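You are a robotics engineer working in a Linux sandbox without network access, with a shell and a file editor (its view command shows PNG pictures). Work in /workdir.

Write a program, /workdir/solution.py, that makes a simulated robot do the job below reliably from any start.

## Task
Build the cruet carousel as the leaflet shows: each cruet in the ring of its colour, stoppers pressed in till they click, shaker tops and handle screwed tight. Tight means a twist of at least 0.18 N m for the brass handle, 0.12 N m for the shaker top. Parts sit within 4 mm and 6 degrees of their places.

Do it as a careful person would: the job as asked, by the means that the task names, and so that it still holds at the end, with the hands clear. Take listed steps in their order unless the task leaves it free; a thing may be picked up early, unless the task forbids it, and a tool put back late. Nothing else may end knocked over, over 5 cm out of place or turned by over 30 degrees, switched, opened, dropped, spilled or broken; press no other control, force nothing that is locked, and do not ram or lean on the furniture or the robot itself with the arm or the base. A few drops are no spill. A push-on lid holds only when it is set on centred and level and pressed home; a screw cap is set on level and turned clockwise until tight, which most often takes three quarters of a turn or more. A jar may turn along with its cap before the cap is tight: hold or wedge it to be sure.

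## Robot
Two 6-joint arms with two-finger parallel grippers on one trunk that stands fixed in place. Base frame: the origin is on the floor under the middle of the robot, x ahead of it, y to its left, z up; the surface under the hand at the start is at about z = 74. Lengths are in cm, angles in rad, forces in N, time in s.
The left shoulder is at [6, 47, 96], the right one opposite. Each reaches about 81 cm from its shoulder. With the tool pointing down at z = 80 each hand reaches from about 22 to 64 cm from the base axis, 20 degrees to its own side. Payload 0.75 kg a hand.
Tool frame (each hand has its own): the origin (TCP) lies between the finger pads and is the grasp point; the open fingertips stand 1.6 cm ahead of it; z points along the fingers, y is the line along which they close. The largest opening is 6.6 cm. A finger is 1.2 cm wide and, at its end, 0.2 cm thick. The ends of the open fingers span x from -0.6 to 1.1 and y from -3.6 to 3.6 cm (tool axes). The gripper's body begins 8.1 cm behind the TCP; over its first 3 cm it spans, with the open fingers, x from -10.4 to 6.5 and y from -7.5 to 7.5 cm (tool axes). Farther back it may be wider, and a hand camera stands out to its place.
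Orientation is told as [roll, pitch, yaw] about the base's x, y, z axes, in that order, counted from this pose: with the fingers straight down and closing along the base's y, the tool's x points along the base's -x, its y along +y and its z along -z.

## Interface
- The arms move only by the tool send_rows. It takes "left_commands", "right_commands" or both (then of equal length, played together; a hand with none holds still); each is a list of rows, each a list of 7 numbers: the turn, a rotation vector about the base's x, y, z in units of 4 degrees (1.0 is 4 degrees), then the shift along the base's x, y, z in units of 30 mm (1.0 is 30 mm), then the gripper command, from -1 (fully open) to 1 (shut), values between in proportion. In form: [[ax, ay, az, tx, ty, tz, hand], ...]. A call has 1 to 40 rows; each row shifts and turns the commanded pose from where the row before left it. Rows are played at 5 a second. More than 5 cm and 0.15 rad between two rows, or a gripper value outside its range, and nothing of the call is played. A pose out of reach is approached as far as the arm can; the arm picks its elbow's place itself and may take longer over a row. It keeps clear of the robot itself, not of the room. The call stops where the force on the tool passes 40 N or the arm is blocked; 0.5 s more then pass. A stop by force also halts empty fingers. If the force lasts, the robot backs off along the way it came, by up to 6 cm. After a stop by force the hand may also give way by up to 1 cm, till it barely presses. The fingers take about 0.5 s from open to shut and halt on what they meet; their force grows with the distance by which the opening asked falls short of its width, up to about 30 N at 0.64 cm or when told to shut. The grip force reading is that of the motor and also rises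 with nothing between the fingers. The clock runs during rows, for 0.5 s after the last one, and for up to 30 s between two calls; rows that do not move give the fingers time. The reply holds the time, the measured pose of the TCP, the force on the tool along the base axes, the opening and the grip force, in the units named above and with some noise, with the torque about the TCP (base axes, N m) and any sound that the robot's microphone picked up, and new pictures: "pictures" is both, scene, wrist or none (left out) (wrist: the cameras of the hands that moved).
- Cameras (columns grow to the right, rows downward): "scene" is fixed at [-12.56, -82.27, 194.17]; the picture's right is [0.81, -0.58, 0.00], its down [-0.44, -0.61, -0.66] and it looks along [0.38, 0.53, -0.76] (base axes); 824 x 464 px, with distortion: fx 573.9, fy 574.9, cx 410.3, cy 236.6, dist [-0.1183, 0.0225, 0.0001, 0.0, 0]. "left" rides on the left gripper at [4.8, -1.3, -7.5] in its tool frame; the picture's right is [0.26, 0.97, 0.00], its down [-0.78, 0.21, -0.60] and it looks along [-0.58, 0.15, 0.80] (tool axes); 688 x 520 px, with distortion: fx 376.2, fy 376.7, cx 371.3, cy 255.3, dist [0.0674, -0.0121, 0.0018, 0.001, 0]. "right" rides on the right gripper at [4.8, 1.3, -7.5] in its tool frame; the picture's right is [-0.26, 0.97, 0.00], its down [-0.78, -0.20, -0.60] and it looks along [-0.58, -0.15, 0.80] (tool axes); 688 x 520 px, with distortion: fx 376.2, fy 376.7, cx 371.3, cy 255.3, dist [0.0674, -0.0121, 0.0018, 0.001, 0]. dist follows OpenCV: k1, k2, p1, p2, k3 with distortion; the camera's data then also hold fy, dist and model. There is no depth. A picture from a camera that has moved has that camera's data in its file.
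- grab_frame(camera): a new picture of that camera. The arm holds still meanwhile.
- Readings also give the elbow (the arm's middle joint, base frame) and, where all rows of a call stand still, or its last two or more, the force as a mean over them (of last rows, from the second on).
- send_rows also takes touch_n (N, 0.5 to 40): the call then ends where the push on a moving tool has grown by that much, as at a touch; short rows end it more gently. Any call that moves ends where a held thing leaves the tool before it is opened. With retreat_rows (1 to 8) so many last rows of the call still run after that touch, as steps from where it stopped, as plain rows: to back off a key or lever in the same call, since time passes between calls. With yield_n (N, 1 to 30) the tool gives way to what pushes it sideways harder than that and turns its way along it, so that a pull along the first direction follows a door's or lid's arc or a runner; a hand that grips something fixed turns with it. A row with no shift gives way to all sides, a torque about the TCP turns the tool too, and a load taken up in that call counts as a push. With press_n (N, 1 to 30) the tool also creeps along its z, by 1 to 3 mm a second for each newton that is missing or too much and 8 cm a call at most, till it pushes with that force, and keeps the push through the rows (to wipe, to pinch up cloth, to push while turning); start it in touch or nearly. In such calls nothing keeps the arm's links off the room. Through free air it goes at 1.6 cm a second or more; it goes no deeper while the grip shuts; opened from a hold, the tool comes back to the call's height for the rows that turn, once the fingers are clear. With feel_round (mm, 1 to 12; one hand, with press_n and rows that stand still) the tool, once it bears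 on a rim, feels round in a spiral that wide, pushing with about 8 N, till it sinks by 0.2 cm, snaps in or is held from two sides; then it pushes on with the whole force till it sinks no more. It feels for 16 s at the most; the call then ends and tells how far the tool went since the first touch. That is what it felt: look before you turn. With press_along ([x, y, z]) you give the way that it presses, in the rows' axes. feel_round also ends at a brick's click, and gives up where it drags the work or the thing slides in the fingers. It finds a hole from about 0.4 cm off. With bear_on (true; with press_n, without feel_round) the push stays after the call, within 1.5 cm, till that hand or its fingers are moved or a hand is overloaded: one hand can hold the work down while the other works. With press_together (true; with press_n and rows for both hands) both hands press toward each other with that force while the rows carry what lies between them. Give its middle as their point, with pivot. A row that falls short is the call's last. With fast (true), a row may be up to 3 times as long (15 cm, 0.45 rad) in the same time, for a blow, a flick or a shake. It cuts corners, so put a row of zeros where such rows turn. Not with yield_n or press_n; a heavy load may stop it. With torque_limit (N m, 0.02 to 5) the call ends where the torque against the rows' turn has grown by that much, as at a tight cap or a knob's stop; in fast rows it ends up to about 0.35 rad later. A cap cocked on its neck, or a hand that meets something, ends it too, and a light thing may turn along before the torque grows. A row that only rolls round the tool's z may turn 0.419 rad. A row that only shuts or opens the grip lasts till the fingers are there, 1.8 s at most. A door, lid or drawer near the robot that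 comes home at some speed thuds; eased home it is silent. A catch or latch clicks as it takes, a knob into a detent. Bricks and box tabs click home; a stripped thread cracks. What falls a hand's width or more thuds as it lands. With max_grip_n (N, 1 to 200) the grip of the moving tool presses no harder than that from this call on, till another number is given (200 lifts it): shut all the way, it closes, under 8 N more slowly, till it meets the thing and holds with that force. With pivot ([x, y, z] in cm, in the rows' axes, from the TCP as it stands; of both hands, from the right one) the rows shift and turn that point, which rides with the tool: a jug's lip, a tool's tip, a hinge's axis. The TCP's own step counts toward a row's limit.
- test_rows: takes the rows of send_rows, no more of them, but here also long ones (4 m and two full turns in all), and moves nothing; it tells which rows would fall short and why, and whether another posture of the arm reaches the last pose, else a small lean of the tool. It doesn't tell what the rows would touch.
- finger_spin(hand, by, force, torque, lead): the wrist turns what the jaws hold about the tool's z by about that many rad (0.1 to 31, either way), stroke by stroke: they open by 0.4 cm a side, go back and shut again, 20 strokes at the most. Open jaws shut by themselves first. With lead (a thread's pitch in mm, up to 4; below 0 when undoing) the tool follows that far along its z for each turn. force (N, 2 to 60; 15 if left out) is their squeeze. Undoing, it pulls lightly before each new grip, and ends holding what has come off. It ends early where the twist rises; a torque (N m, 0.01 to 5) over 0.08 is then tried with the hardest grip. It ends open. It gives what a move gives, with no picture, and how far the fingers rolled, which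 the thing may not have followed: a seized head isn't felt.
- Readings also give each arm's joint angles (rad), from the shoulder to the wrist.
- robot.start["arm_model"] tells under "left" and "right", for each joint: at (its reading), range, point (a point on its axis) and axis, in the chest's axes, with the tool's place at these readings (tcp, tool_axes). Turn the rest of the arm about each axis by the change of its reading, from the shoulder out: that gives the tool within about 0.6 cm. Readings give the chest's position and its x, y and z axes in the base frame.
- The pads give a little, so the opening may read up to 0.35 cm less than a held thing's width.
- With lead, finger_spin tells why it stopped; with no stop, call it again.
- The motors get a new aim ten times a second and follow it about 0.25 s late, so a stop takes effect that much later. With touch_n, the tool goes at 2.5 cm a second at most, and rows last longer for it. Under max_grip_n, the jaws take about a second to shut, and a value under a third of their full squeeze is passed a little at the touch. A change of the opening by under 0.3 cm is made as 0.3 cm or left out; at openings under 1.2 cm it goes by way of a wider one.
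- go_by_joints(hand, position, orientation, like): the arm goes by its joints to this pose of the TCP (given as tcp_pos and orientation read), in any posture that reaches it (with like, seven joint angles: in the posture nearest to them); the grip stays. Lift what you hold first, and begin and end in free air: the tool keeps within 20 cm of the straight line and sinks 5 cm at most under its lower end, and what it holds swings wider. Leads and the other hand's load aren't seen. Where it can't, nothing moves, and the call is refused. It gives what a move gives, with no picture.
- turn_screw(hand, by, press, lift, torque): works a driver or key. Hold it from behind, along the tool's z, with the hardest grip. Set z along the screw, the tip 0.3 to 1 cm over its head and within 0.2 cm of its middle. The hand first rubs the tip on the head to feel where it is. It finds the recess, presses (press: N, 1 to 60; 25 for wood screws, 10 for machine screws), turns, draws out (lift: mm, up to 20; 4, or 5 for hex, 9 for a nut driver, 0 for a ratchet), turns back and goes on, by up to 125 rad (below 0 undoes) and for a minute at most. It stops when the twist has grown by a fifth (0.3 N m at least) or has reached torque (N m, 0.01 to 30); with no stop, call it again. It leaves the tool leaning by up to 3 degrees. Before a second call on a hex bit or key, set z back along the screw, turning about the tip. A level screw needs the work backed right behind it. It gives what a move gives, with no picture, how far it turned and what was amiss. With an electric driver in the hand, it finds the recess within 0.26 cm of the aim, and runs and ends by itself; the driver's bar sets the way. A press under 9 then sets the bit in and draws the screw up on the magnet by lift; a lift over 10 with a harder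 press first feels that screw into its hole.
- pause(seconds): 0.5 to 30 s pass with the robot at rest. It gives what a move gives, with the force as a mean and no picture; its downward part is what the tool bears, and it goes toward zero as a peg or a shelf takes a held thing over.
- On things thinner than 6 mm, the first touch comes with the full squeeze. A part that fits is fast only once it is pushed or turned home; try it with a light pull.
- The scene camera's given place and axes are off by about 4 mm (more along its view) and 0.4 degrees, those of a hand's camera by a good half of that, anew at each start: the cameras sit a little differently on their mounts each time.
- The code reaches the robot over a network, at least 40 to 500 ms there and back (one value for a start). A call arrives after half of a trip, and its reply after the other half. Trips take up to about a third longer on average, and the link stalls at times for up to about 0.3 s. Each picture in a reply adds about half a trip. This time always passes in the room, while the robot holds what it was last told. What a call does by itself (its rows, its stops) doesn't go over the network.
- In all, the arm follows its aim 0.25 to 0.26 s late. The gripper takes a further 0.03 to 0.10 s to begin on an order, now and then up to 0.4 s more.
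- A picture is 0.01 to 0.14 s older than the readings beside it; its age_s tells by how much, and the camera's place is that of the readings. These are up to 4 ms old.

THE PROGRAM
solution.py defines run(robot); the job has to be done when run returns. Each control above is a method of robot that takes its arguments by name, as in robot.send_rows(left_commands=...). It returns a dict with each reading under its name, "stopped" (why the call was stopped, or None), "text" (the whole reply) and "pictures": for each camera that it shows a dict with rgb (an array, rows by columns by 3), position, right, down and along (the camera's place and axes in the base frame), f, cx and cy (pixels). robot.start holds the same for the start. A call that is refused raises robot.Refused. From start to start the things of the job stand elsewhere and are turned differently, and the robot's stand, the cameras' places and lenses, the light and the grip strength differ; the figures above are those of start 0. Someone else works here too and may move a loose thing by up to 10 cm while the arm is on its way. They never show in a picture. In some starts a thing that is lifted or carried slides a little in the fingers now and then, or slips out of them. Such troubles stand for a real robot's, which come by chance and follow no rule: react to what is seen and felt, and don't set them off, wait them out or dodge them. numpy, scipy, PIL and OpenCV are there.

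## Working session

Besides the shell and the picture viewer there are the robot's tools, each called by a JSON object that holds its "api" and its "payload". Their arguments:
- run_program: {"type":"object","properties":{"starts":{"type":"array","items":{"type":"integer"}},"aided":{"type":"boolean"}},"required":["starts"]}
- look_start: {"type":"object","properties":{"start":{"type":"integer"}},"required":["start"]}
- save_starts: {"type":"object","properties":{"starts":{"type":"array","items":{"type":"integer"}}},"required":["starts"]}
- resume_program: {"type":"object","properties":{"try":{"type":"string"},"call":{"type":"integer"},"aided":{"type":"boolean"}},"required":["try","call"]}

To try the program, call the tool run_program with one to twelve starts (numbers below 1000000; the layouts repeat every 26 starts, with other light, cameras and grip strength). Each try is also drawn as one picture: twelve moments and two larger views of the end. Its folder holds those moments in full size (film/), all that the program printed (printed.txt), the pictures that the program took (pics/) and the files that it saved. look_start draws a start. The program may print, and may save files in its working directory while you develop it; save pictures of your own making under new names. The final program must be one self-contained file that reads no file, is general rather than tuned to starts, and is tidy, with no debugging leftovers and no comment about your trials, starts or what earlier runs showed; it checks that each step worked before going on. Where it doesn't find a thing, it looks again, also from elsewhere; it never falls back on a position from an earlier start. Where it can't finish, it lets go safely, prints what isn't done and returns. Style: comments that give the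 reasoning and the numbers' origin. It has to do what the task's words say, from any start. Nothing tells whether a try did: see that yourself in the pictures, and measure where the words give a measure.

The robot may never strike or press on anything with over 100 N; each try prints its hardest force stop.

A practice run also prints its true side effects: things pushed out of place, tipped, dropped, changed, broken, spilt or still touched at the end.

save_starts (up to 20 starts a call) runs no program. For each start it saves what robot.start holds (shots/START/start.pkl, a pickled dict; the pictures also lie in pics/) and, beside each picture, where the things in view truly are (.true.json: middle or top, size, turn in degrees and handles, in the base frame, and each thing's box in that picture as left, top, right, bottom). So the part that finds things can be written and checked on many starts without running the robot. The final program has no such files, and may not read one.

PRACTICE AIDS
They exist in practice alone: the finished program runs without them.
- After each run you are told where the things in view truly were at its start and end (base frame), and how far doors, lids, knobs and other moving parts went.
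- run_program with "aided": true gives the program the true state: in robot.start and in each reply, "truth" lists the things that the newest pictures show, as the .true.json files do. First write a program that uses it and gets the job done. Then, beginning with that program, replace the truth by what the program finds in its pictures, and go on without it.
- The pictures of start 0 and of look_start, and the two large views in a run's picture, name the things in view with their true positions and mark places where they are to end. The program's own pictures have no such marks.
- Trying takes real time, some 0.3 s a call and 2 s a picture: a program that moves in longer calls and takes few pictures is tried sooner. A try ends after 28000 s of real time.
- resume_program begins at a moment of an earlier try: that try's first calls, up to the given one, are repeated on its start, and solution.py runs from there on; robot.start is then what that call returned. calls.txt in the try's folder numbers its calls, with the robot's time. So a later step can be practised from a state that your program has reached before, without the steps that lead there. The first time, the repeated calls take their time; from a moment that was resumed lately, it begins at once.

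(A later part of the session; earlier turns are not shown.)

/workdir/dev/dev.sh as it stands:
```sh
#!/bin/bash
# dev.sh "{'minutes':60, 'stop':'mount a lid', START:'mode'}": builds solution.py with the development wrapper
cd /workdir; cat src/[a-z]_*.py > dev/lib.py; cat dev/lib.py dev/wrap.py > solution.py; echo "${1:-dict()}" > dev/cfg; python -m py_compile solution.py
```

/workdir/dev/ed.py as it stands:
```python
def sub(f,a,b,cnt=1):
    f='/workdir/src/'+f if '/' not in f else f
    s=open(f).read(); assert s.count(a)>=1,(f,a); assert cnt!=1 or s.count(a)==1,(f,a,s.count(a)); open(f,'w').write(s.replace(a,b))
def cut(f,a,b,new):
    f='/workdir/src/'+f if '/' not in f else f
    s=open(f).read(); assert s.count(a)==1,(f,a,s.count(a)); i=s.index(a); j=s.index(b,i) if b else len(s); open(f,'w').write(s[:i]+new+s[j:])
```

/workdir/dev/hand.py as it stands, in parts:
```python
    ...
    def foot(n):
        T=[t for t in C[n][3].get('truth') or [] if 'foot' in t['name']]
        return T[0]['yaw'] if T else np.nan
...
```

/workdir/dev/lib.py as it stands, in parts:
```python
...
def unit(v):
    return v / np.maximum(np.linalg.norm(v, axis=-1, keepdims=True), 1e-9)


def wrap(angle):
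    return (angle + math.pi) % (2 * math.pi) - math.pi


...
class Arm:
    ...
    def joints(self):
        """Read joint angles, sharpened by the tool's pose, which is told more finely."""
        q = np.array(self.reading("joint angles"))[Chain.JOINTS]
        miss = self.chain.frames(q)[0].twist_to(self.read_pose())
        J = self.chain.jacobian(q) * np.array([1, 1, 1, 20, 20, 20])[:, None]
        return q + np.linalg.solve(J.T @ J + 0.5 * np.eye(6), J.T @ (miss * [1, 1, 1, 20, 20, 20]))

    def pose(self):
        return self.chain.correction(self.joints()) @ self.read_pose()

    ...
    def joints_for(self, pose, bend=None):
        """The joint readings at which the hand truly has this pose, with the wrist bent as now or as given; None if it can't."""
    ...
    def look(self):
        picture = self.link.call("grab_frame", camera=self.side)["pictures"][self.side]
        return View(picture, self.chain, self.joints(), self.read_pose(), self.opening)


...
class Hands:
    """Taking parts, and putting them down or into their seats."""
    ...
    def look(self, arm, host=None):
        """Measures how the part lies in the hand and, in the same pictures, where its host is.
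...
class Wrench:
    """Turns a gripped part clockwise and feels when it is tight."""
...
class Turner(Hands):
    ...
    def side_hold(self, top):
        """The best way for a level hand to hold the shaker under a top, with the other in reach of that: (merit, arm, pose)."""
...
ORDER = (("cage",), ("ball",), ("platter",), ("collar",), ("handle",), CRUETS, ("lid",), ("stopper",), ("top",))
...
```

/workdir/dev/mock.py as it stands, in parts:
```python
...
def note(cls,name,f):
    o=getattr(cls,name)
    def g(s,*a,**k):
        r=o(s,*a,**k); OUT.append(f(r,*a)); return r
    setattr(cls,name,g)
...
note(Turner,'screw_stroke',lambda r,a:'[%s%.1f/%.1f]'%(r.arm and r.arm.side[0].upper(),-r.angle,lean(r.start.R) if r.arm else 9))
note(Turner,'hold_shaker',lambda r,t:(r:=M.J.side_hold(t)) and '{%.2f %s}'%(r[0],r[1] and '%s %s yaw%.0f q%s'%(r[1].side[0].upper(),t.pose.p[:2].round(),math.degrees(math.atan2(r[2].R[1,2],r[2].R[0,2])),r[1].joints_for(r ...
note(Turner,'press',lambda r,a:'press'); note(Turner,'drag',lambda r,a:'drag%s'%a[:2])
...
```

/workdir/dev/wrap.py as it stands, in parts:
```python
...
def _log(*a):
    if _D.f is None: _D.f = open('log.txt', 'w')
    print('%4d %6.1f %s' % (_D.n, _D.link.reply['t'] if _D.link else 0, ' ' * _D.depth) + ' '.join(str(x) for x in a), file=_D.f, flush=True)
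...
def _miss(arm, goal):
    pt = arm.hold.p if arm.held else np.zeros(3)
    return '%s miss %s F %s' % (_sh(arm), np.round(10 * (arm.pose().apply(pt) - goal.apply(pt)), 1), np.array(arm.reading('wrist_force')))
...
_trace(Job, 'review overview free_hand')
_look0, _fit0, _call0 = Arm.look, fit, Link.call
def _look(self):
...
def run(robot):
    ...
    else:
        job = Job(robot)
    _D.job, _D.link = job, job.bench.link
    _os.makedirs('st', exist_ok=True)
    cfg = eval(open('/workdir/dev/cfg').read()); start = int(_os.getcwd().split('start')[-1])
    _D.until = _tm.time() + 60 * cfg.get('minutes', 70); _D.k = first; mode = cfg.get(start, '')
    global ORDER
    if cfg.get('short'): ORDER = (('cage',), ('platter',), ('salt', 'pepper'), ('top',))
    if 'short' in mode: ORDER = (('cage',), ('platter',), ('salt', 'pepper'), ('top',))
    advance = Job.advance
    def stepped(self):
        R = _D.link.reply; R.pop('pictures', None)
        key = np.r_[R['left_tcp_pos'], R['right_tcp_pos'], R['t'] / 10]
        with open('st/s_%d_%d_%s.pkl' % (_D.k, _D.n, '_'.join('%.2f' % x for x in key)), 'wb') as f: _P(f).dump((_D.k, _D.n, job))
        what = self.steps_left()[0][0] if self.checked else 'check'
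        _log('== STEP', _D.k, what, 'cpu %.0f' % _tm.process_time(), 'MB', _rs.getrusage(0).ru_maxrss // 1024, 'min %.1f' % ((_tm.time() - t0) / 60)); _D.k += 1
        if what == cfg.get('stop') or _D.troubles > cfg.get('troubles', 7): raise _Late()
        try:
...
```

View /workdir/v/a.png

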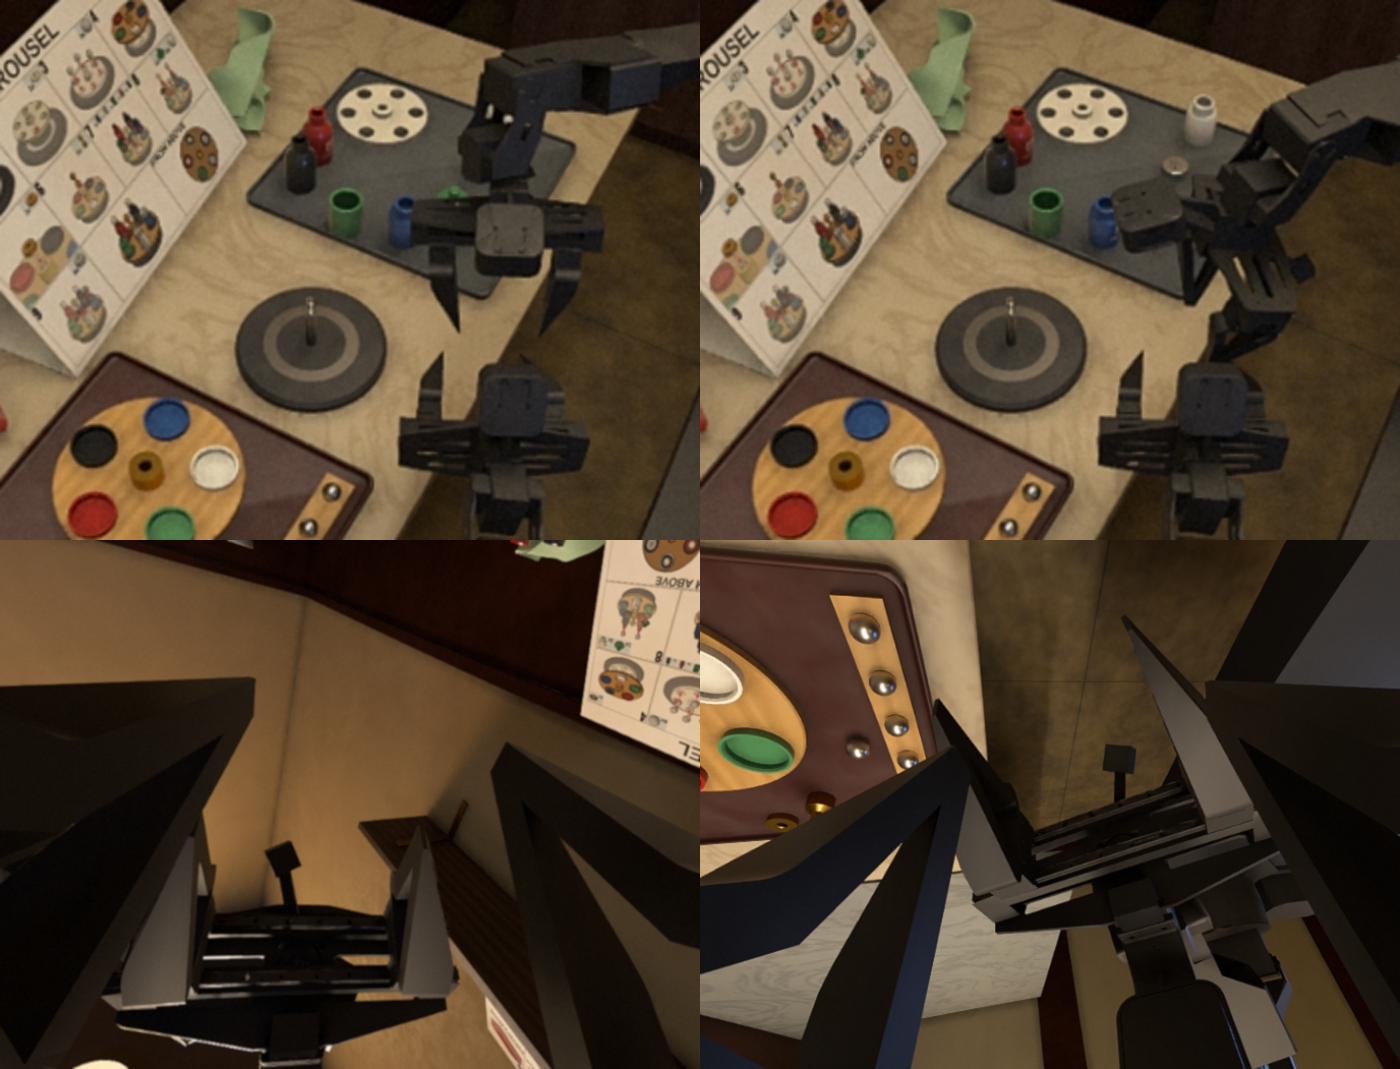

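```bash
cd /workdir; dev/dev.sh; cd dev; export PYTHONPATH=.:$PYTHONPATH; (timeout 500 python mock.py 028.10 028.13 028.14 029.44 029.37 > /tmp/m1.txt 2>&1 &) ; timeout 500 python mock.py 029.31 029.52 029.35 029.46 029.45 > /tmp/m2.txt 2>&1; sleep 15; cat /tmp/m1.txt /tmp/m2.txt | sed -E 's/^([0-9.]+ cpu [0-9]+).*press.*press/\1 .../; s/NOWATCH//g' | cut -c1-1200
```

```text
028.10 cpu 44 ... (spin -2.3/-2.3) topR0.00 [R5.2/0.0] [R5.2/0.0] {-7.83 R [35. -1.] yaw60 q[ 1.   0.8  2.1 -0.1 -1.1 -0. ]} [L1.8/0.1]  topR0.15 (spin -1.3/-1.3) [R5.2/0.0] [R5.2/0.0] {-7.81 R [34. -1.] yaw60 q[ 1.   0.8  2.1 -0.1 -1.1 -0. ]} [L2.1/0.2]  
   !The carousel is built.
028.13 cpu 45 ... (spin -2.5/-2.5) topR0.00 [R5.2/0.0] [R5.2/0.0] {-8.57 R [30. -6.] yaw90 q[ 0.7  0.8  2.2 -0.9 -1.3  0.2]} [L2.1/0.3]  topR0.00 (spin 2.9/2.9) [L5.2/0.0] [L5.2/0.0] {-8.26 L [30.  6.] yaw-75 q[ 0.9  0.7  2.2 -0.5 -1.3  0.1]} [R2.0/0.2]  
   !The carousel is built.
028.14 cpu 47 ... (spin -2.5/-2.5) topR0.00 (spin -1.3/-1.3) [R5.2/0.0] [R5.2/0.0] {-8.16 L [37. -1.] yaw-60 q[ 1.   0.8  2.  -0.  -1.1  0.1]} [R1.8/0.1]  topR0.00 (spin -1.3/-1.3) [R5.2/0.0] [R5.2/0.0] {-8.14 L [37. -1.] yaw-60 q[ 1.   0.8  2.  -0.1 -1.1  0.1]} [R1.8/0.1]  
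   !The carousel is built.
029.44 cpu 44 ... (spin -2.5/-2.5)  topR0.00 [R5.2/0.0] [R5.2/0.0] {-7.90 R [30. -1.] yaw75 q[ 1.   0.8  2.1 -0.5 -1.2  0.1]} [L2.3/0.2]  topR0.00 [L3.0/0.1] [L3.0/0.1] [L5.2/0.0] {-8.18 R [38.  0.] yaw105 q[ 0.7  1.   1.5 -1.4 -1.2  0.6]} [L2.5/0.3]  
   !The carousel is built.
029.37 cpu 39 ... (spin 1.3/1.3) topR0.00 [R5.2/0.0] [R5.2/0.0] {-8.13 R [39. -1.] yaw45 q[ 1.1  0.8  1.9  0.3 -1.  -0.1]} [L1.2/0.2]  topR0.30 (spin 1.0/1.0) [L5.2/0.0] [L5.2/0.0] {-8.10 R [38.  0.] yaw75 q[ 0.8  0.8  1.9 -0.6 -1.1  0.3]} [L1.4/0.0]  
   !The carousel is built.
029.31 cpu 43 ... (spin -2.5/-2.5) topR0.00 (spin -1.6/-1.6) [L5.2/0.0] [L5.2/0.0] {-8.56 L [37.  4.] yaw-75 q[ 0.8  0.8  2.  -0.6 -1.2  0.2]} [R1.3/0.3]  topR0.00 [R5.2/0.0] [R5.2/0.0] {-8.65 R [37. -4.] yaw75 q[ 0.7  0.8  2.  -0.6 -1.2  0.2]} [L1.3/0.3]  
   !The carousel is built.
029.52 cpu 52 ... topR0.00 (spin -3.1/-3.1)  [R5.2/0.0] [R5.2/0.0] {-7.88 L [33. -2.] yaw-90 q[ 0.8  0.8  1.8 -0.8 -1.1  0.4]} [R2.6/0.3]  topR0.00 (spin -1.3/-1.3) [R5.2/0.0] [R5.2/0.0] {-7.88 L [33. -2.] yaw-90 q[ 0.8  0.8  1.8 -0.8 -1.1  0.4]} [R2.6/0.3]  
   !The carousel is built.
029.35 cpu 47 ... (spin 2.3/2.4) topR0.00 (spin -0.8/-0.8) [R5.2/0.0] [R5.2/0.0] {-1.39 R [41. -3.] yaw60 q[ 0.8  0.8  2.  -0.3 -1.1  0. ]} [R1.4/0.0]  (spin 2.0/2.1) topR0.00 (spin -0.8/-0.8) [R5.2/0.0] [R5.2/0.0] {-1.11 R [41. -3.] yaw60 q[ 0.8  0.8  2.  -0.3 -1.1  0. ]} [R1.4/0.0]  
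   !The carousel is built.
029.46 cpu 47 ... topR0.00 (spin -2.6/-2.6) [R5.2/0.0] [R5.2/0.0] {-7.84 L [37. -3.] yaw-75 q[ 0.9  0.8  1.9 -0.5 -1.   0.2]} [R2.2/0.2]  topR0.00 (spin -1.3/-1.3) [R5.2/0.0] [R5.2/0.0] {-7.84 L [37. -3.] yaw-75 q[ 0.8  0.8  1.9 -0.5 -1.   0.2]} [R2.3/0.2]  
   !The carousel is built.
029.45 cpu 41 ... (spin -2.5/-2.5) topR0.00 (spin -1.6/-1.6) [L5.2/0.0] [L5.2/0.0] {-8.53 L [37.  4.] yaw-75 q[ 0.7  0.8  2.  -0.6 -1.2  0.2]} [R1.4/0.3]  topR0.00 [R5.2/0.0] [R5.2/0.0] {-8.64 R [36. -4.] yaw75 q[ 0.7  0.8  2.1 -0.6 -1.2  0.2]} [L1.3/0.3]  
   !The carousel is built.
```

```bash
cd /workdir/dev; export PYTHONPATH=.:$PYTHONPATH; cat > /tmp/e3.py <<'E'
from ed import *
W='/workdir/dev/wrap.py'
sub(W,"    if 'short' in mode: ORDER = (('cage',), ('platter',), ('salt', 'pepper'), ('top',))\n","    if mode == 'over': Wrench.PROOF = 2.5\n")
sub(W,"_look0, _fit0, _call0 =","""_close0 = Hands.close_on
def _close(self, arm, *a):
    try: return _close0(self, arm, *a)
    finally:
        if arm.bend < 0: arm.look(); _log('HOLD', _miss(arm, a[1]), 'q', arm.joints())
Hands.close_on = _close
_look0, _fit0, _call0 =""")
sub('/workdir/dev/mock.py',"note(Turner,'hold_shaker',lambda r,t:(r:=M.J.side_hold(t)) and '{%.2f %s}'%(r[0],r[1] and '%s %s yaw%.0f q%s'%(r[1].side[0].upper(),t.pose.p[:2].round(),math.degrees(math.atan2(r[2].R[1,2],r[2].R[0,2])),r[1].joints_for(r[2],-1.0).round(1))))",
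"note(Turner,'hold_shaker',lambda r,t:(a:=M.J.bench.holder) and '{%s %s yaw%.0f in%.2f}'%(a.side[0].upper(),t.pose.p[:2].round(),math.degrees(math.atan2(a.pose().R[1,2],a.pose().R[0,2])),a.pose().R[:,2]@unit((M.J.carousel.foot.pose.p-t.pose.p)*[1,1,0])))")
E
python /tmp/e3.py; cd ..; dev/dev.sh "{'minutes':48,'troubles':4,'short':1,0:'over',11:'over',14:'over'}"
```

```text
(no output)
```

{"api": "run_program", "payload": {"starts": [0,5,9,11,13,14,18,20], "aided": true}}

```text
start 0: the program ran to its end; ended at 1018 s after 526 calls; force stops 0; side effects: tt salt is still touched; tt salt top is still touched; picture: runs/031_start0/film.png
truly, at the start (base frame, cm): carousel foot middle [45.5, -11.8, 78.6], turned 74.0 degrees; ball cage middle [53.6, -49.0, 75.4], turned -90.0 degrees; steel ball middle [31.0, 28.3, 75.5], turned -91.0 degrees; steel ball middle [30.9, 23.7, 75.5], turned -91.0 degrees; steel ball middle [30.8, 19.1, 75.5], turned -91.0 degrees; steel ball middle [34.8, 26.9, 75.5], turned -64.0 degrees; steel ball middle [30.7, 9.9, 75.5], turned -91.0 degrees; steel ball middle [30.6, 5.3, 75.5], turned -91.0 degrees; bamboo platter middle [47.7, 12.8, 76.1], turned -91.0 degrees; brass collar middle [41.7, 27.2, 74.9], turned -39.0 degrees; soy bottle middle [56.0, -31.3, 78.3], turned -126.0 degrees; vinegar bottle middle [57.3, -37.7, 78.3], turned -90.0 degrees; chilli pot middle [49.3, -30.3, 76.9], turned -90.0 degrees; chilli pot lid middle [33.0, -30.2, 75.9], turned -89.0 degrees; salt shaker middle [49.3, -37.7, 77.5], turned -90.0 degrees; pepper shaker middle [41.0, -30.3, 77.5], turned -90.0 degrees
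truly, at the end (base frame, cm): carousel foot middle [31.8, -8.4, 78.6], turned 89.0 degrees; ball cage middle [31.7, -8.5, 76.5], turned -30.0 degrees; steel ball middle [31.0, 28.3, 75.5], turned -91.0 degrees; steel ball middle [30.9, 23.7, 75.5], turned -91.0 degrees; steel ball middle [30.8, 19.1, 75.5], turned -91.0 degrees; steel ball middle [34.8, 26.9, 75.5], turned -64.0 degrees; steel ball middle [30.7, 9.9, 75.5], turned -91.0 degrees; bamboo platter middle [31.8, -8.4, 79.2], turned 130.0 degrees; soy bottle middle [56.0, -31.3, 78.3], turned -126.0 degrees; vinegar bottle middle [57.3, -37.7, 78.3], turned -90.0 degrees; chilli pot middle [49.3, -30.3, 76.9], turned -90.0 degrees; chilli pot lid middle [33.0, -30.2, 75.9], turned -89.0 degrees; salt shaker middle [33.8, -1.2, 81.4], turned 165.0 degrees; pepper shaker middle [26.0, -4.7, 81.5], turned 89.0 degrees; brass handle middle [48.8, 28.3, 77.6], turned 10.0 degrees; bottle stopper middle [31.9, -38.3, 75.7], turned -108.0 degrees
[128] Looking again, since CRASH                           ~~~~~~~~~~~~~~~~~~~^^^^^^
  File "solution.py", line 1901, in open_seats
    spots = [(self.rotor, self.rotor.pieces[1 + self.rings.index(kind)][1])]
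                                                ^^^^^^^^^^^^^^^^
AttributeError: 'NoneType' object has no attribute 'index'
.
[337] Looking again, since the top does not get tight.
[526] Looking again, since the fingers missed the top.
[526] wrapper stop

start 5: the program ran to its end; ended at 846 s after 443 calls; force stops 0; side effects: none; picture: runs/031_start5/film.png
truly, at the start (base frame, cm): carousel foot middle [53.8, 1.1, 78.6], turned -78.0 degrees; ball cage middle [63.6, -34.0, 75.4], turned -90.0 degrees; steel ball middle [41.3, 43.0, 75.5], turned -90.0 degrees; steel ball middle [41.3, 38.4, 75.5], turned -90.0 degrees; steel ball middle [41.3, 33.8, 75.5], turned -90.0 degrees; steel ball middle [45.0, 31.5, 75.5], turned -55.0 degrees; steel ball middle [41.3, 24.6, 75.5], turned -90.0 degrees; steel ball middle [41.3, 20.0, 75.5], turned -90.0 degrees; bamboo platter middle [58.3, 27.7, 76.1], turned -90.0 degrees; brass collar middle [57.8, 43.2, 74.9], turned -25.0 degrees; soy bottle middle [57.7, -15.0, 78.3], turned 85.0 degrees; vinegar bottle middle [67.3, -22.7, 78.3], turned -90.0 degrees; chilli pot middle [47.9, -39.3, 76.9], turned 95.0 degrees; chilli pot lid middle [44.2, -18.0, 75.9], turned -68.0 degrees; salt shaker middle [57.7, -22.7, 77.5], turned -13.0 degrees; pepper shaker middle [51.0, -15.3, 77.5], turned -90.0 degrees
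truly, at the end (base frame, cm): carousel foot middle [42.7, -0.6, 78.6], turned -93.0 degrees; ball cage middle [42.7, -0.7, 76.5], turned -65.0 degrees; steel ball middle [41.3, 33.8, 75.5], turned -90.0 degrees; steel ball middle [45.0, 31.5, 75.5], turned -55.0 degrees; steel ball middle [41.3, 24.6, 75.5], turned -90.0 degrees; steel ball middle [41.3, 20.0, 75.5], turned -90.0 degrees; bamboo platter middle [42.7, -0.6, 79.2], turned -161.0 degrees; brass collar middle [57.8, 43.2, 74.9], turned -25.0 degrees; soy bottle middle [57.7, -15.0, 78.3], turned 85.0 degrees; vinegar bottle middle [67.3, -22.7, 78.3], turned -90.0 degrees; chilli pot middle [47.9, -39.3, 76.9], turned 95.0 degrees; chilli pot lid middle [44.2, -18.0, 75.9], turned -68.0 degrees; salt shaker middle [37.1, 3.2, 81.3], turned -47.0 degrees; pepper shaker middle [37.0, -4.6, 81.3], turned -138.0 degrees; brass handle middle [63.6, 43.7, 77.6], turned -118.0 degrees; bottle stopper middle [69.0, -17.3, 75.7], turned 1.0 degrees
[130] Looking again, since CRASH                           ~~~~~~~~~~~~~~~~~~~^^^^^^
  File "solution.py", line 1901, in open_seats
    spots = [(self.rotor, self.rotor.pieces[1 + self.rings.index(kind)][1])]
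                                                ^^^^^^^^^^^^^^^^
AttributeError: 'NoneType' object has no attribute 'index'
.
[391] Looking again, since the carousel is not where it was.
[443] The carousel is built.

start 9: the program ran to its end; ended at 476 s after 247 calls; force stops 0; side effects: none; picture: runs/031_start9/film.png
truly, at the start (base frame, cm): carousel foot middle [57.4, -5.2, 78.6], turned -170.0 degrees; ball cage middle [68.6, -44.0, 75.4], turned -90.0 degrees; steel ball middle [46.3, 33.0, 75.5], turned -90.0 degrees; steel ball middle [50.3, 22.1, 75.5], turned -49.0 degrees; steel ball middle [46.3, 23.8, 75.5], turned -90.0 degrees; steel ball middle [46.3, 19.2, 75.5], turned -90.0 degrees; steel ball middle [46.3, 14.6, 75.5], turned -90.0 degrees; steel ball middle [46.3, 10.0, 75.5], turned -90.0 degrees; bamboo platter middle [63.3, 17.7, 76.1], turned -90.0 degrees; brass collar middle [61.2, 34.1, 74.9], turned 150.0 degrees; soy bottle middle [71.6, -27.2, 78.3], turned -2.0 degrees; vinegar bottle middle [72.3, -32.7, 78.3], turned -90.0 degrees; chilli pot middle [63.0, -23.4, 76.9], turned 42.0 degrees; chilli pot lid middle [53.2, -33.6, 75.9], turned 160.0 degrees; salt shaker middle [53.3, -48.4, 77.5], turned 32.0 degrees; pepper shaker middle [56.0, -25.3, 77.5], turned -90.0 degrees
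truly, at the end (base frame, cm): carousel foot middle [48.0, -4.2, 78.6], turned -156.0 degrees; steel ball middle [46.3, 33.0, 75.5], turned -90.0 degrees; steel ball middle [50.3, 22.1, 75.5], turned -49.0 degrees; steel ball middle [46.3, 23.8, 75.5], turned -90.0 degrees; steel ball middle [46.3, 19.2, 75.5], turned -90.0 degrees; steel ball middle [46.3, 14.6, 75.5], turned -90.0 degrees; steel ball middle [46.3, 10.0, 75.5], turned -90.0 degrees; bamboo platter middle [48.0, -4.2, 79.2], turned -107.0 degrees; brass collar middle [61.2, 34.1, 74.9], turned 150.0 degrees; soy bottle middle [71.6, -27.2, 78.3], turned -2.0 degrees; vinegar bottle middle [72.3, -32.7, 78.3], turned -90.0 degrees; chilli pot middle [63.0, -23.4, 76.9], turned 42.0 degrees; chilli pot lid middle [53.2, -33.6, 75.9], turned 160.0 degrees; salt shaker middle [41.6, -6.5, 81.4], turned 78.0 degrees; pepper shaker middle [48.0, -11.1, 81.3], turned -75.0 degrees; brass handle middle [56.3, 30.6, 77.6], turned 81.0 degrees
[56] Looking again, since the carousel is not where it was.
[194] Looking again, since CRASH                           ~~~~~~~~~~~~~~~~~~~^^^^^^
  File "solution.py", line 1901, in open_seats
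    spots = [(self.rotor, self.rotor.pieces[1 + self.rings.index(kind)][1])]
                                                ^^^^^^^^^^^^^^^^
AttributeError: 'NoneType' object has no attribute 'index'
.
[247] Looking again, since the pepper does not show in its seat.
[247] wrapper stop

start 11: the program ran to its end; ended at 603 s after 308 calls; force stops 0; side effects: tt pepper is still touched; tt pepper top is still touched; picture: runs/031_start11/film.png
truly, at the start (base frame, cm): carousel foot middle [50.4, 8.1, 78.6], turned -22.0 degrees; ball cage middle [63.6, -29.0, 75.4], turned -90.0 degrees; steel ball middle [41.3, 48.0, 75.5], turned -90.0 degrees; steel ball middle [41.3, 43.4, 75.5], turned -90.0 degrees; steel ball middle [45.5, 39.1, 75.5], turned -92.0 degrees; steel ball middle [41.3, 34.2, 75.5], turned -90.0 degrees; steel ball middle [41.3, 29.6, 75.5], turned -90.0 degrees; steel ball middle [41.3, 25.0, 75.5], turned -90.0 degrees; bamboo platter middle [58.3, 32.7, 76.1], turned -90.0 degrees; brass collar middle [51.5, 49.2, 74.9], turned 9.0 degrees; soy bottle middle [52.2, -33.9, 78.3], turned -149.0 degrees; vinegar bottle middle [67.3, -17.7, 78.3], turned -90.0 degrees; chilli pot middle [57.4, -12.8, 76.9], turned 2.0 degrees; chilli pot lid middle [48.6, -17.5, 75.9], turned 135.0 degrees; salt shaker middle [55.7, -18.9, 77.5], turned -22.0 degrees; pepper shaker middle [51.0, -10.3, 77.5], turned -90.0 degrees
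truly, at the end (base frame, cm): carousel foot middle [43.1, 4.3, 78.6], turned -24.0 degrees; ball cage middle [43.0, 4.2, 76.5], turned -51.0 degrees; steel ball middle [41.3, 48.0, 75.5], turned -90.0 degrees; steel ball middle [41.3, 43.4, 75.5], turned -90.0 degrees; steel ball middle [45.5, 39.1, 75.5], turned -92.0 degrees; steel ball middle [41.3, 34.2, 75.5], turned -90.0 degrees; steel ball middle [41.3, 29.6, 75.5], turned -90.0 degrees; steel ball middle [41.3, 25.0, 75.5], turned -90.0 degrees; bamboo platter middle [43.1, 4.3, 79.2], turned -174.0 degrees; brass collar middle [51.5, 49.2, 74.9], turned 9.0 degrees; soy bottle middle [52.2, -33.9, 78.3], turned -149.0 degrees; vinegar bottle middle [67.3, -17.7, 78.3], turned -90.0 degrees; chilli pot middle [57.4, -12.8, 76.9], turned 2.0 degrees; chilli pot lid middle [48.6, -17.5, 75.9], turned 135.0 degrees; salt shaker middle [38.4, 9.3, 81.4], turned -47.0 degrees; pepper shaker middle [36.7, 1.4, 81.2], turned -128.0 degrees
[129] Looking again, since CRASH                           ~~~~~~~~~~~~~~~~~~~^^^^^^
  File "solution.py", line 1901, in open_seats
    spots = [(self.rotor, self.rotor.pieces[1 + self.rings.index(kind)][1])]
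                                                ^^^^^^^^^^^^^^^^
AttributeError: 'NoneType' object has no attribute 'index'
.
[280] Looking again, since the fingers missed the top.
[308] Looking again, since the fingers missed the top.
[308] wrapper stop

start 13: the program ran to its end; ended at 773 s after 377 calls; force stops 0; side effects: none; picture: runs/031_start13/film.png
truly, at the start (base frame, cm): carousel foot middle [46.1, -3.2, 78.6], turned -82.0 degrees; ball cage middle [53.6, -39.0, 75.4], turned -90.0 degrees; steel ball middle [30.8, 39.0, 75.5], turned -93.0 degrees; steel ball middle [34.2, 30.9, 75.5], turned 161.0 degrees; steel ball middle [30.4, 29.8, 75.5], turned -93.0 degrees; steel ball middle [30.2, 25.2, 75.5], turned -93.0 degrees; steel ball middle [30.0, 20.6, 75.5], turned -93.0 degrees; steel ball middle [29.8, 16.0, 75.5], turned -93.0 degrees; bamboo platter middle [47.1, 22.9, 76.1], turned -93.0 degrees; brass collar middle [39.0, 39.1, 74.9], turned 72.0 degrees; soy bottle middle [56.4, -21.4, 78.3], turned 151.0 degrees; vinegar bottle middle [57.3, -27.7, 78.3], turned -90.0 degrees; chilli pot middle [47.8, -27.3, 76.9], turned -2.0 degrees; chilli pot lid middle [41.0, -27.7, 75.9], turned -90.0 degrees; salt shaker middle [33.2, -43.1, 77.5], turned 141.0 degrees; pepper shaker middle [36.8, -18.7, 77.5], turned -137.0 degrees
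truly, at the end (base frame, cm): carousel foot middle [31.9, 0.1, 78.6], turned -67.0 degrees; steel ball middle [30.9, 39.0, 75.5], turned -93.0 degrees; steel ball middle [34.2, 30.9, 75.5], turned 161.0 degrees; steel ball middle [30.4, 29.8, 75.5], turned -93.0 degrees; steel ball middle [30.2, 25.2, 75.5], turned -93.0 degrees; steel ball middle [30.0, 20.6, 75.5], turned -93.0 degrees; steel ball middle [29.8, 16.0, 75.5], turned -93.0 degrees; bamboo platter middle [31.9, 0.1, 79.2], turned -125.0 degrees; brass collar middle [39.0, 39.1, 74.9], turned 72.0 degrees; soy bottle middle [56.4, -21.4, 78.3], turned 151.0 degrees; vinegar bottle middle [57.3, -27.7, 78.3], turned -90.0 degrees; chilli pot middle [47.8, -27.3, 76.9], turned -2.0 degrees; chilli pot lid middle [41.0, -27.7, 75.9], turned -90.0 degrees; salt shaker middle [25.0, -0.1, 81.4], turned 158.0 degrees; pepper shaker middle [29.8, -6.3, 81.3], turned -135.0 degrees; brass handle middle [58.8, 37.8, 77.6], turned -152.0 degrees
[127] Looking again, since CRASH                           ~~~~~~~~~~~~~~~~~~~^^^^^^
  File "solution.py", line 1901, in open_seats
    spots = [(self.rotor, self.rotor.pieces[1 + self.rings.index(kind)][1])]
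                                                ^^^^^^^^^^^^^^^^
AttributeError: 'NoneType' object has no attribute 'index'
.
[326] Looking again, since a salt can't be found.
[377] Looking again, since a salt can't be found.
[377] wrapper stop

start 14: the program ran to its end; ended at 518 s after 255 calls; force stops 0; side effects: none; picture: runs/031_start14/film.png
truly, at the start (base frame, cm): carousel foot middle [51.8, -8.0, 78.6], turned -74.0 degrees; ball cage middle [62.1, -45.4, 75.4], turned -31.0 degrees; steel ball middle [41.3, 33.0, 75.5], turned -90.0 degrees; steel ball middle [41.3, 28.4, 75.5], turned -90.0 degrees; steel ball middle [43.8, 19.5, 75.5], turned 13.0 degrees; steel ball middle [45.6, 29.6, 75.5], turned 95.0 degrees; steel ball middle [41.3, 14.6, 75.5], turned -90.0 degrees; steel ball middle [41.3, 10.0, 75.5], turned -90.0 degrees; bamboo platter middle [58.3, 17.7, 76.1], turned -90.0 degrees; brass collar middle [52.7, 31.8, 74.9], turned 113.0 degrees; soy bottle middle [65.9, -26.2, 78.3], turned -111.0 degrees; vinegar bottle middle [67.3, -32.7, 78.3], turned -90.0 degrees; chilli pot middle [59.3, -25.3, 76.9], turned -90.0 degrees; chilli pot lid middle [55.8, -31.9, 75.9], turned -98.0 degrees; salt shaker middle [41.1, -49.1, 77.5], turned -133.0 degrees; pepper shaker middle [48.1, -23.5, 77.5], turned 0.0 degrees
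truly, at the end (base frame, cm): carousel foot middle [42.9, -4.0, 78.6], turned -73.0 degrees; steel ball middle [41.3, 33.0, 75.5], turned -90.0 degrees; steel ball middle [41.3, 28.4, 75.5], turned -90.0 degrees; steel ball middle [43.8, 19.5, 75.5], turned 13.0 degrees; steel ball middle [45.6, 29.6, 75.5], turned 95.0 degrees; steel ball middle [41.3, 14.6, 75.5], turned -90.0 degrees; steel ball middle [41.3, 10.0, 75.5], turned -90.0 degrees; bamboo platter middle [42.9, -4.0, 79.2], turned -120.0 degrees; brass collar middle [52.7, 31.8, 74.9], turned 113.0 degrees; soy bottle middle [65.9, -26.2, 78.3], turned -111.0 degrees; vinegar bottle middle [67.3, -32.7, 78.3], turned -90.0 degrees; chilli pot middle [59.3, -25.3, 76.9], turned -90.0 degrees; chilli pot lid middle [55.8, -31.9, 75.9], turned -98.0 degrees; salt shaker middle [36.0, -4.8, 81.3], turned -73.0 degrees; pepper shaker middle [41.2, -10.7, 81.3], turned 15.0 degrees; brass handle middle [67.6, 34.4, 77.6], turned -149.0 degrees
[130] Looking again, since CRASH                           ~~~~~~~~~~~~~~~~~~~^^^^^^
  File "solution.py", line 1901, in open_seats
    spots = [(self.rotor, self.rotor.pieces[1 + self.rings.index(kind)][1])]
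                                                ^^^^^^^^^^^^^^^^
AttributeError: 'NoneType' object has no attribute 'index'
.
[201] Looking again, since the top does not show in its seat.
[255] Looking again, since a salt can't be found.
[255] wrapper stop

start 18: the program ran to its end; ended at 664 s after 362 calls; force stops 0; side effects: none; picture: runs/031_start18/film.png
truly, at the start (base frame, cm): carousel foot middle [43.4, 8.5, 78.6], turned 92.0 degrees; ball cage middle [53.6, -29.0, 75.4], turned -90.0 degrees; steel ball middle [36.5, 48.6, 75.5], turned -152.0 degrees; steel ball middle [31.3, 43.4, 75.5], turned -90.0 degrees; steel ball middle [35.9, 43.4, 75.5], turned -80.0 degrees; steel ball middle [35.3, 38.2, 75.5], turned 158.0 degrees; steel ball middle [31.3, 29.6, 75.5], turned -90.0 degrees; steel ball middle [31.3, 25.0, 75.5], turned -90.0 degrees; bamboo platter middle [48.3, 32.7, 76.1], turned -90.0 degrees; brass collar middle [50.8, 49.4, 74.9], turned -61.0 degrees; soy bottle middle [57.3, -10.3, 78.3], turned -90.0 degrees; vinegar bottle middle [57.3, -17.7, 78.3], turned -90.0 degrees; chilli pot middle [49.3, -10.3, 76.9], turned -90.0 degrees; chilli pot lid middle [41.0, -17.7, 75.9], turned -90.0 degrees; salt shaker middle [49.3, -17.7, 77.5], turned -90.0 degrees; pepper shaker middle [43.0, -9.9, 77.5], turned 141.0 degrees
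truly, at the end (base frame, cm): carousel foot middle [31.9, 3.7, 78.6], turned 77.0 degrees; steel ball middle [36.5, 48.6, 75.5], turned -152.0 degrees; steel ball middle [31.3, 43.4, 75.5], turned -90.0 degrees; steel ball middle [35.9, 43.4, 75.5], turned -80.0 degrees; steel ball middle [35.3, 38.2, 75.5], turned 158.0 degrees; bamboo platter middle [31.9, 3.7, 79.2], turned -88.0 degrees; brass collar middle [50.8, 49.4, 74.9], turned -61.0 degrees; soy bottle middle [57.3, -10.3, 78.3], turned -90.0 degrees; vinegar bottle middle [57.3, -17.7, 78.3], turned -90.0 degrees; chilli pot middle [49.3, -10.3, 76.9], turned -90.0 degrees; chilli pot lid middle [41.0, -17.7, 75.9], turned -90.0 degrees; salt shaker middle [26.6, -0.7, 81.3], turned 19.0 degrees; pepper shaker middle [34.2, -2.8, 81.4], turned -168.0 degrees; brass handle middle [45.6, 46.6, 77.6], turned -125.0 degrees; bottle stopper middle [25.5, -10.8, 75.1], turned -90.0 degrees; bottle stopper middle [34.4, -14.0, 75.7], turned -118.0 degrees
[134] Looking again, since CRASH                           ~~~~~~~~~~~~~~~~~~~^^^^^^
  File "solution.py", line 1901, in open_seats
    spots = [(self.rotor, self.rotor.pieces[1 + self.rings.index(kind)][1])]
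                                                ^^^^^^^^^^^^^^^^
AttributeError: 'NoneType' object has no attribute 'index'
.
[308] Looking again, since the top does not show in its seat.
[362] Looking again, since a top can't be found.
[362] wrapper stop

start 20: the program ran to its end; ended at 720 s after 376 calls; force stops 0; side effects: none; picture: runs/031_start20/film.png
truly, at the start (base frame, cm): carousel foot middle [53.3, -12.6, 78.6], turned -83.0 degrees; ball cage middle [54.2, -48.5, 75.4], turned -178.0 degrees; steel ball middle [36.3, 28.0, 75.5], turned -90.0 degrees; steel ball middle [40.9, 20.5, 75.5], turned 74.0 degrees; steel ball middle [36.3, 18.8, 75.5], turned -90.0 degrees; steel ball middle [40.0, 26.3, 75.5], turned -68.0 degrees; steel ball middle [36.3, 9.6, 75.5], turned -90.0 degrees; steel ball middle [36.3, 5.0, 75.5], turned -90.0 degrees; bamboo platter middle [53.3, 12.7, 76.1], turned -90.0 degrees; brass collar middle [56.5, 29.2, 74.9], turned -95.0 degrees; soy bottle middle [62.3, -30.3, 78.3], turned -90.0 degrees; vinegar bottle middle [53.7, -36.0, 78.3], turned 32.0 degrees; chilli pot middle [51.3, -28.9, 76.9], turned 170.0 degrees; chilli pot lid middle [46.9, -35.4, 75.9], turned 4.0 degrees; salt shaker middle [44.0, -53.1, 77.5], turned 2.0 degrees; pepper shaker middle [43.1, -29.2, 77.5], turned -150.0 degrees
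truly, at the end (base frame, cm): carousel foot middle [37.2, -8.5, 78.6], turned -68.0 degrees; steel ball middle [36.3, 28.0, 75.5], turned -90.0 degrees; steel ball middle [40.9, 20.5, 75.5], turned 74.0 degrees; steel ball middle [36.3, 18.8, 75.5], turned -90.0 degrees; steel ball middle [40.0, 26.3, 75.5], turned -68.0 degrees; steel ball middle [36.3, 9.6, 75.5], turned -90.0 degrees; steel ball middle [36.3, 5.0, 75.5], turned -90.0 degrees; bamboo platter middle [37.2, -8.5, 79.2], turned 110.0 degrees; brass collar middle [56.5, 29.2, 74.9], turned -95.0 degrees; soy bottle middle [62.3, -30.3, 78.3], turned -90.0 degrees; vinegar bottle middle [53.7, -36.0, 78.3], turned 32.0 degrees; chilli pot middle [51.3, -28.9, 76.9], turned 170.0 degrees; chilli pot lid middle [46.9, -35.4, 75.9], turned 4.0 degrees; salt shaker middle [41.0, -2.7, 81.4], turned -53.0 degrees; brass handle middle [49.9, 29.0, 77.6], turned -38.0 degrees; bottle stopper middle [34.3, -31.3, 75.7], turned 152.0 degrees
[129] Looking again, since CRASH                           ~~~~~~~~~~~~~~~~~~~^^^^^^
  File "solution.py", line 1901, in open_seats
    spots = [(self.rotor, self.rotor.pieces[1 + self.rings.index(kind)][1])]
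                                                ^^^^^^^^^^^^^^^^
AttributeError: 'NoneType' object has no attribute 'index'
.
[325] Looking again, since a salt can't be found.
[376] Looking again, since a salt can't be found.
[376] wrapper stop
```

```bash
cd /workdir/dev; export PYTHONPATH=.:$PYTHONPATH; python tops.py 031_ | cut -c1-420; grep -h -E "HOLD|!!" ../runs/031_*/log.txt | cut -c1-170
```

```text
031_start0 223 pepp f5 z14.1 | 2/280 z12.4 t3 
031_start0 235 pepp f5 z10.6 | 31/155 z10.1 t8 
031_start0 264 pepp f5 z7.4 | 34/0 z5.1 t-6, 47/-1 z5.0 t6, 58/0 z4.8 t-2, 70/0 z4.5 t-2, 82/0 z4.3 t2, 94/0 z3.8 t-1, 106/0 z3.6 t3, 118/0 z3.5 t5, 130/0 z3.2 t2, 142/0 z2.8 t9, 154/0 z2.7 t-2, 165/1 z2.6 t-2, 173/0 z2.6 t4 
031_start0 287 pepp f5 z7.2 | 176/0 z6.9 t-5, 188/0 z6.6 t1, 200/0 z6.5 t2, 212/0 z6.0 t7, 223/0 z6.3 t4, 235/0 z5.9 t3, 247/0 z5.7 t7, 259/0 z5.7 t2, 271/0 z5.5 t-2, 283/0 z5.2 t1, 295/0 z5.1 t0, 307/0 z4.8 t1, 315/0 z4.9 t5 
031_start0 309 pepp f5 z8.3 | 318/0 z8.2 t-5, 330/0 z7.8 t-1, 342/0 z7.6 t2, 354/0 z7.6 t1, 366/0 z7.1 t-3, 379/0 z7.2 t5, 391/-1 z7.2 t-1, 404/0 z6.8 t3, 415/1 z7.0 t0, 428/-1 z6.9 t3, 439/1 z7.0 t4, 452/0 z6.8 t2, 464/0 z6.8 t-4 
031_start0 334 pepp f5 z6.1 | 468/0 z5.7 t-10, 479/0 z5.5 t4, 492/0 z5.6 t-5, 504/0 z5.1 t-10, 516/0 z5.3 t-6, 528/0 z5.0 t-8, 540/0 z4.8 t0, 552/0 z4.7 t-4, 564/0 z4.7 t4, 576/0 z4.4 t12, 578/0 z4.7 t32, 583/0 z4.3 t22, 586/0 z4.3 t38, 591/0 z4.0 t37, 594/0 z4.0 t34, 600/0 z3.7 t5 
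031_start0 371 pepp f5 z8.3 | 601/0 z7.6 t35, 605/0 z7.7 t45, 610/0 z7.5 t33, 613/1 z7.3 t37, 617/0 z7.5 t22, 622/0 z7.3 t18, 626/0 z7.2 t23, 631/0 z6.6 t-2 
031_start0 393 pepp f5 z7.3 | 631/1 z7.4 t45, 636/0 z6.7 t38, 640/0 z6.2 t31, 643/0 z5.8 t39, 648/0 z5.7 t32, 653/0 z5.4 t20, 655/0 z5.2 t37, 659/0 z4.8 t41, 665/0 z4.3 t11, 669/0 z4.4 t14, 673/0 z4.2 t24, 676/0 z4.5 t32, 681/0 z4.3 t12 
031_start0 405 pepp f5 z9.3 | 682/0 z9.2 t39, 687/0 z9.2 t37, 691/0 z9.2 t31 DONE
031_start0 469 salt f5 z12.3 | 375/25 z8.4 t6 
031_start0 481 salt f5 z9.0 | 554/6 z5.7 t7 
031_start0 516 salt f5 z6.9 | 558/0 z6.4 t-7, 570/0 z6.5 t-3, 581/0 z6.4 t-7, 593/0 z6.2 t-3, 605/0 z6.1 t7, 617/0 z6.1 t-1, 628/0 z5.9 t14, 633/0 z5.8 t14, 636/0 z5.6 t17, 640/0 z5.5 t17, 644/0 z5.7 t11, 648/0 z5.0 t28, 651/0 z4.8 t40, 655/0 z4.5 t36, 659/0 z4.4 t39, 664/0 z4.1 t24, 668/0 z4.1 t20, 671/0 z4.4 t41, 677/0 z-1.5 t-6 
031_start11 227 pepp f5 z11.2 | 291/7 z7.6 t3 
031_start11 239 pepp f5 z10.0 | 474/1 z9.0 t-1 
031_start11 270 pepp f5 z9.2 | 480/-1 z9.1 t2, 491/1 z8.8 t-2, 503/0 z8.9 t-1, 514/0 z8.7 t-2, 526/0 z8.6 t7, 537/0 z8.2 t19, 541/0 z8.1 t19, 545/0 z8.0 t18, 548/0 z8.0 t33, 552/0 z7.9 t39, 556/0 z7.8 t25, 561/0 z7.7 t17, 564/0 z7.9 t27, 568/0 z7.8 t19, 574/-1 z5.9 t4 
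031_start13 210 pepp f5 z12.0 | 291/7 z7.6 t-4 
031_start13 222 pepp f5 z7.8 | 469/7 z5.0 t9 
031_start13 252 pepp f5 z9.4 | 473/0 z8.9 t-4, 485/0 z8.6 t-8, 497/0 z8.8 t-6, 509/0 z8.5 t2, 521/0 z8.5 t12, 525/0 z8.4 t8, 536/0 z8.3 t14, 540/0 z8.2 t14, 544/0 z7.9 t28, 546/1 z8.0 t30, 552/0 z7.7 t6, 555/0 z7.4 t18, 560/0 z6.7 t7 
031_start13 266 pepp f5 z8.1 | 561/0 z7.5 t31, 565/0 z7.6 t26, 570/0 z7.3 t13, 573/0 z6.7 t29 DONE
031_start18 230 pepp f5 z13.9 | 480/5 z9.4 t3 
031_start18 242 pepp f5 z9.1 | 663/2 z8.5 t0 
031_start18 266 pepp f5 z7.8 | 667/0 z7.3 t-3, 678/0 z7.3 t-6, 690/0 z7.3 t-7, 702/0 z7.2 t-1, 714/0 z7.2 t7, 725/0 z7.0 t18, 729/0 z6.9 t12, 733/0 z6.8 t24, 736/0 z6.7 t47 DONE
031_start20 225 pepp f5 z13.4 | 284/14 z9.3 t7 
031_start20 237 pepp f5 z6.6 | 466/2 z4.2 t5 
031_start20 264 pepp f5 z8.6 | 470/0 z8.3 t2, 482/0 z8.0 t10, 486/0 z8.0 t10, 490/0 z8.0 t3, 502/0 z7.9 t7, 514/0 z7.7 t5, 525/0 z7.6 t14, 529/0 z7.5 t18, 532/0 z7.4 t26, 536/0 z7.3 t24, 539/0 z7.4 t36 DONE
031_start5 225 pepp f5 z12.1 | 202/13 z6.5 t2 
031_start5 238 pepp f5 z6.9 | 380/7 z4.7 t7 
031_start5 261 pepp f5 z9.6 | 383/0 z8.8 t-2, 395/0 z8.3 t-6, 407/0 z8.0 t1, 420/0 z7.8 t0, 432/0 z7.8 t-1, 443/0 z7.7 t0, 455/0 z7.3 t15, 459/0 z7.1 t14 
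031_start5 274 pepp f5 z7.7 | 462/0 z7.0 t16, 466/0 z6.9 t21, 469/0 z6.3 t31, 474/0 z6.0 t26 DONE
031_start5 351 salt f5 z12.0 | 287/11 z6.7 t1 
031_start5 363 salt f5 z9.9 | 463/7 z7.2 t6 
031_start5 386 salt f5 z10.8 | 467/0 z9.8 t1, 479/0 z9.7 t1, 490/0 z9.5 t3, 503/0 z9.4 t-3, 515/0 z9.4 t3, 526/0 z8.9 t8, 537/1 z9.0 t11, 541/0 z9.0 t22 
031_start5 419 salt f5 z9.6 | 543/0 z9.2 t20, 547/0 z8.6 t26, 550/0 z8.4 t40 DONE
 246  469.3   HOLD L miss [ 0.5 -1.2  0.5] F [-2.2  1.5  4.4] q [ 0.73  0.9   1.66 -1.2  -1.21  0.58]
 358  686.3   HOLD L miss [ 1.1  0.3 -0.9] F [-3.   2.8  2.8] q [ 0.73  0.91  1.66 -1.2  -1.21  0.59]
 492  955.0   HOLD L miss [ 1.  -0.3  0. ] F [-2.3  3.3  2.5] q [ 0.73  0.9   1.67 -1.2  -1.21  0.58]
 516  999.5  !! stopped in row 5 (right hand): the held thing left the tool; the commanded pose is now the measured one
 250  492.1   HOLD R miss [-1.1  1.   0.1] F [-1.5 -3.5  3.7] q [ 0.98  0.82  1.93 -0.12 -1.03  0.08]
 270  529.2  !! stopped in row 5 (left hand): the held thing left the tool; the commanded pose is now the measured one
 302  593.0   HOLD R miss [-0.1 -0.   0.7] F [-0.5 -3.2  3.9] q [ 1.    0.83  1.92 -0.1  -1.02  0.07]
 233  476.1   HOLD R miss [0.5 0.4 0. ] F [-2.4 -2.3  3.3] q [ 0.75  0.76  2.18 -0.93 -1.34  0.18]
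 253  474.3   HOLD R miss [ 3.4 -0.3  0.5] F [-5.4 -4.3  5. ] q [ 0.63  0.98  1.48 -1.67 -1.36  0.68]
 248  470.8   HOLD L miss [-0.7  0.4  0.9] F [-2.7  3.7  4.4] q [ 0.92  0.81  1.95 -0.37 -1.08  0.13]
 249  458.9   HOLD L miss [ 0.8  1.  -1.3] F [-1.4  1.7  2.4] q [ 0.91  0.77  2.12 -0.18 -1.25  0.07]
 374  716.4   HOLD L miss [ 0.  -1.7  0.4] F [-2.5  2.7  2. ] q [ 0.93  0.77  2.1  -0.16 -1.23  0.07]
 412  791.7   HOLD L miss [-1.7 -2.1  0.1] F [-3.2  3.2  3.4] q [ 0.93  0.77  2.1  -0.17 -1.22  0.06]
```

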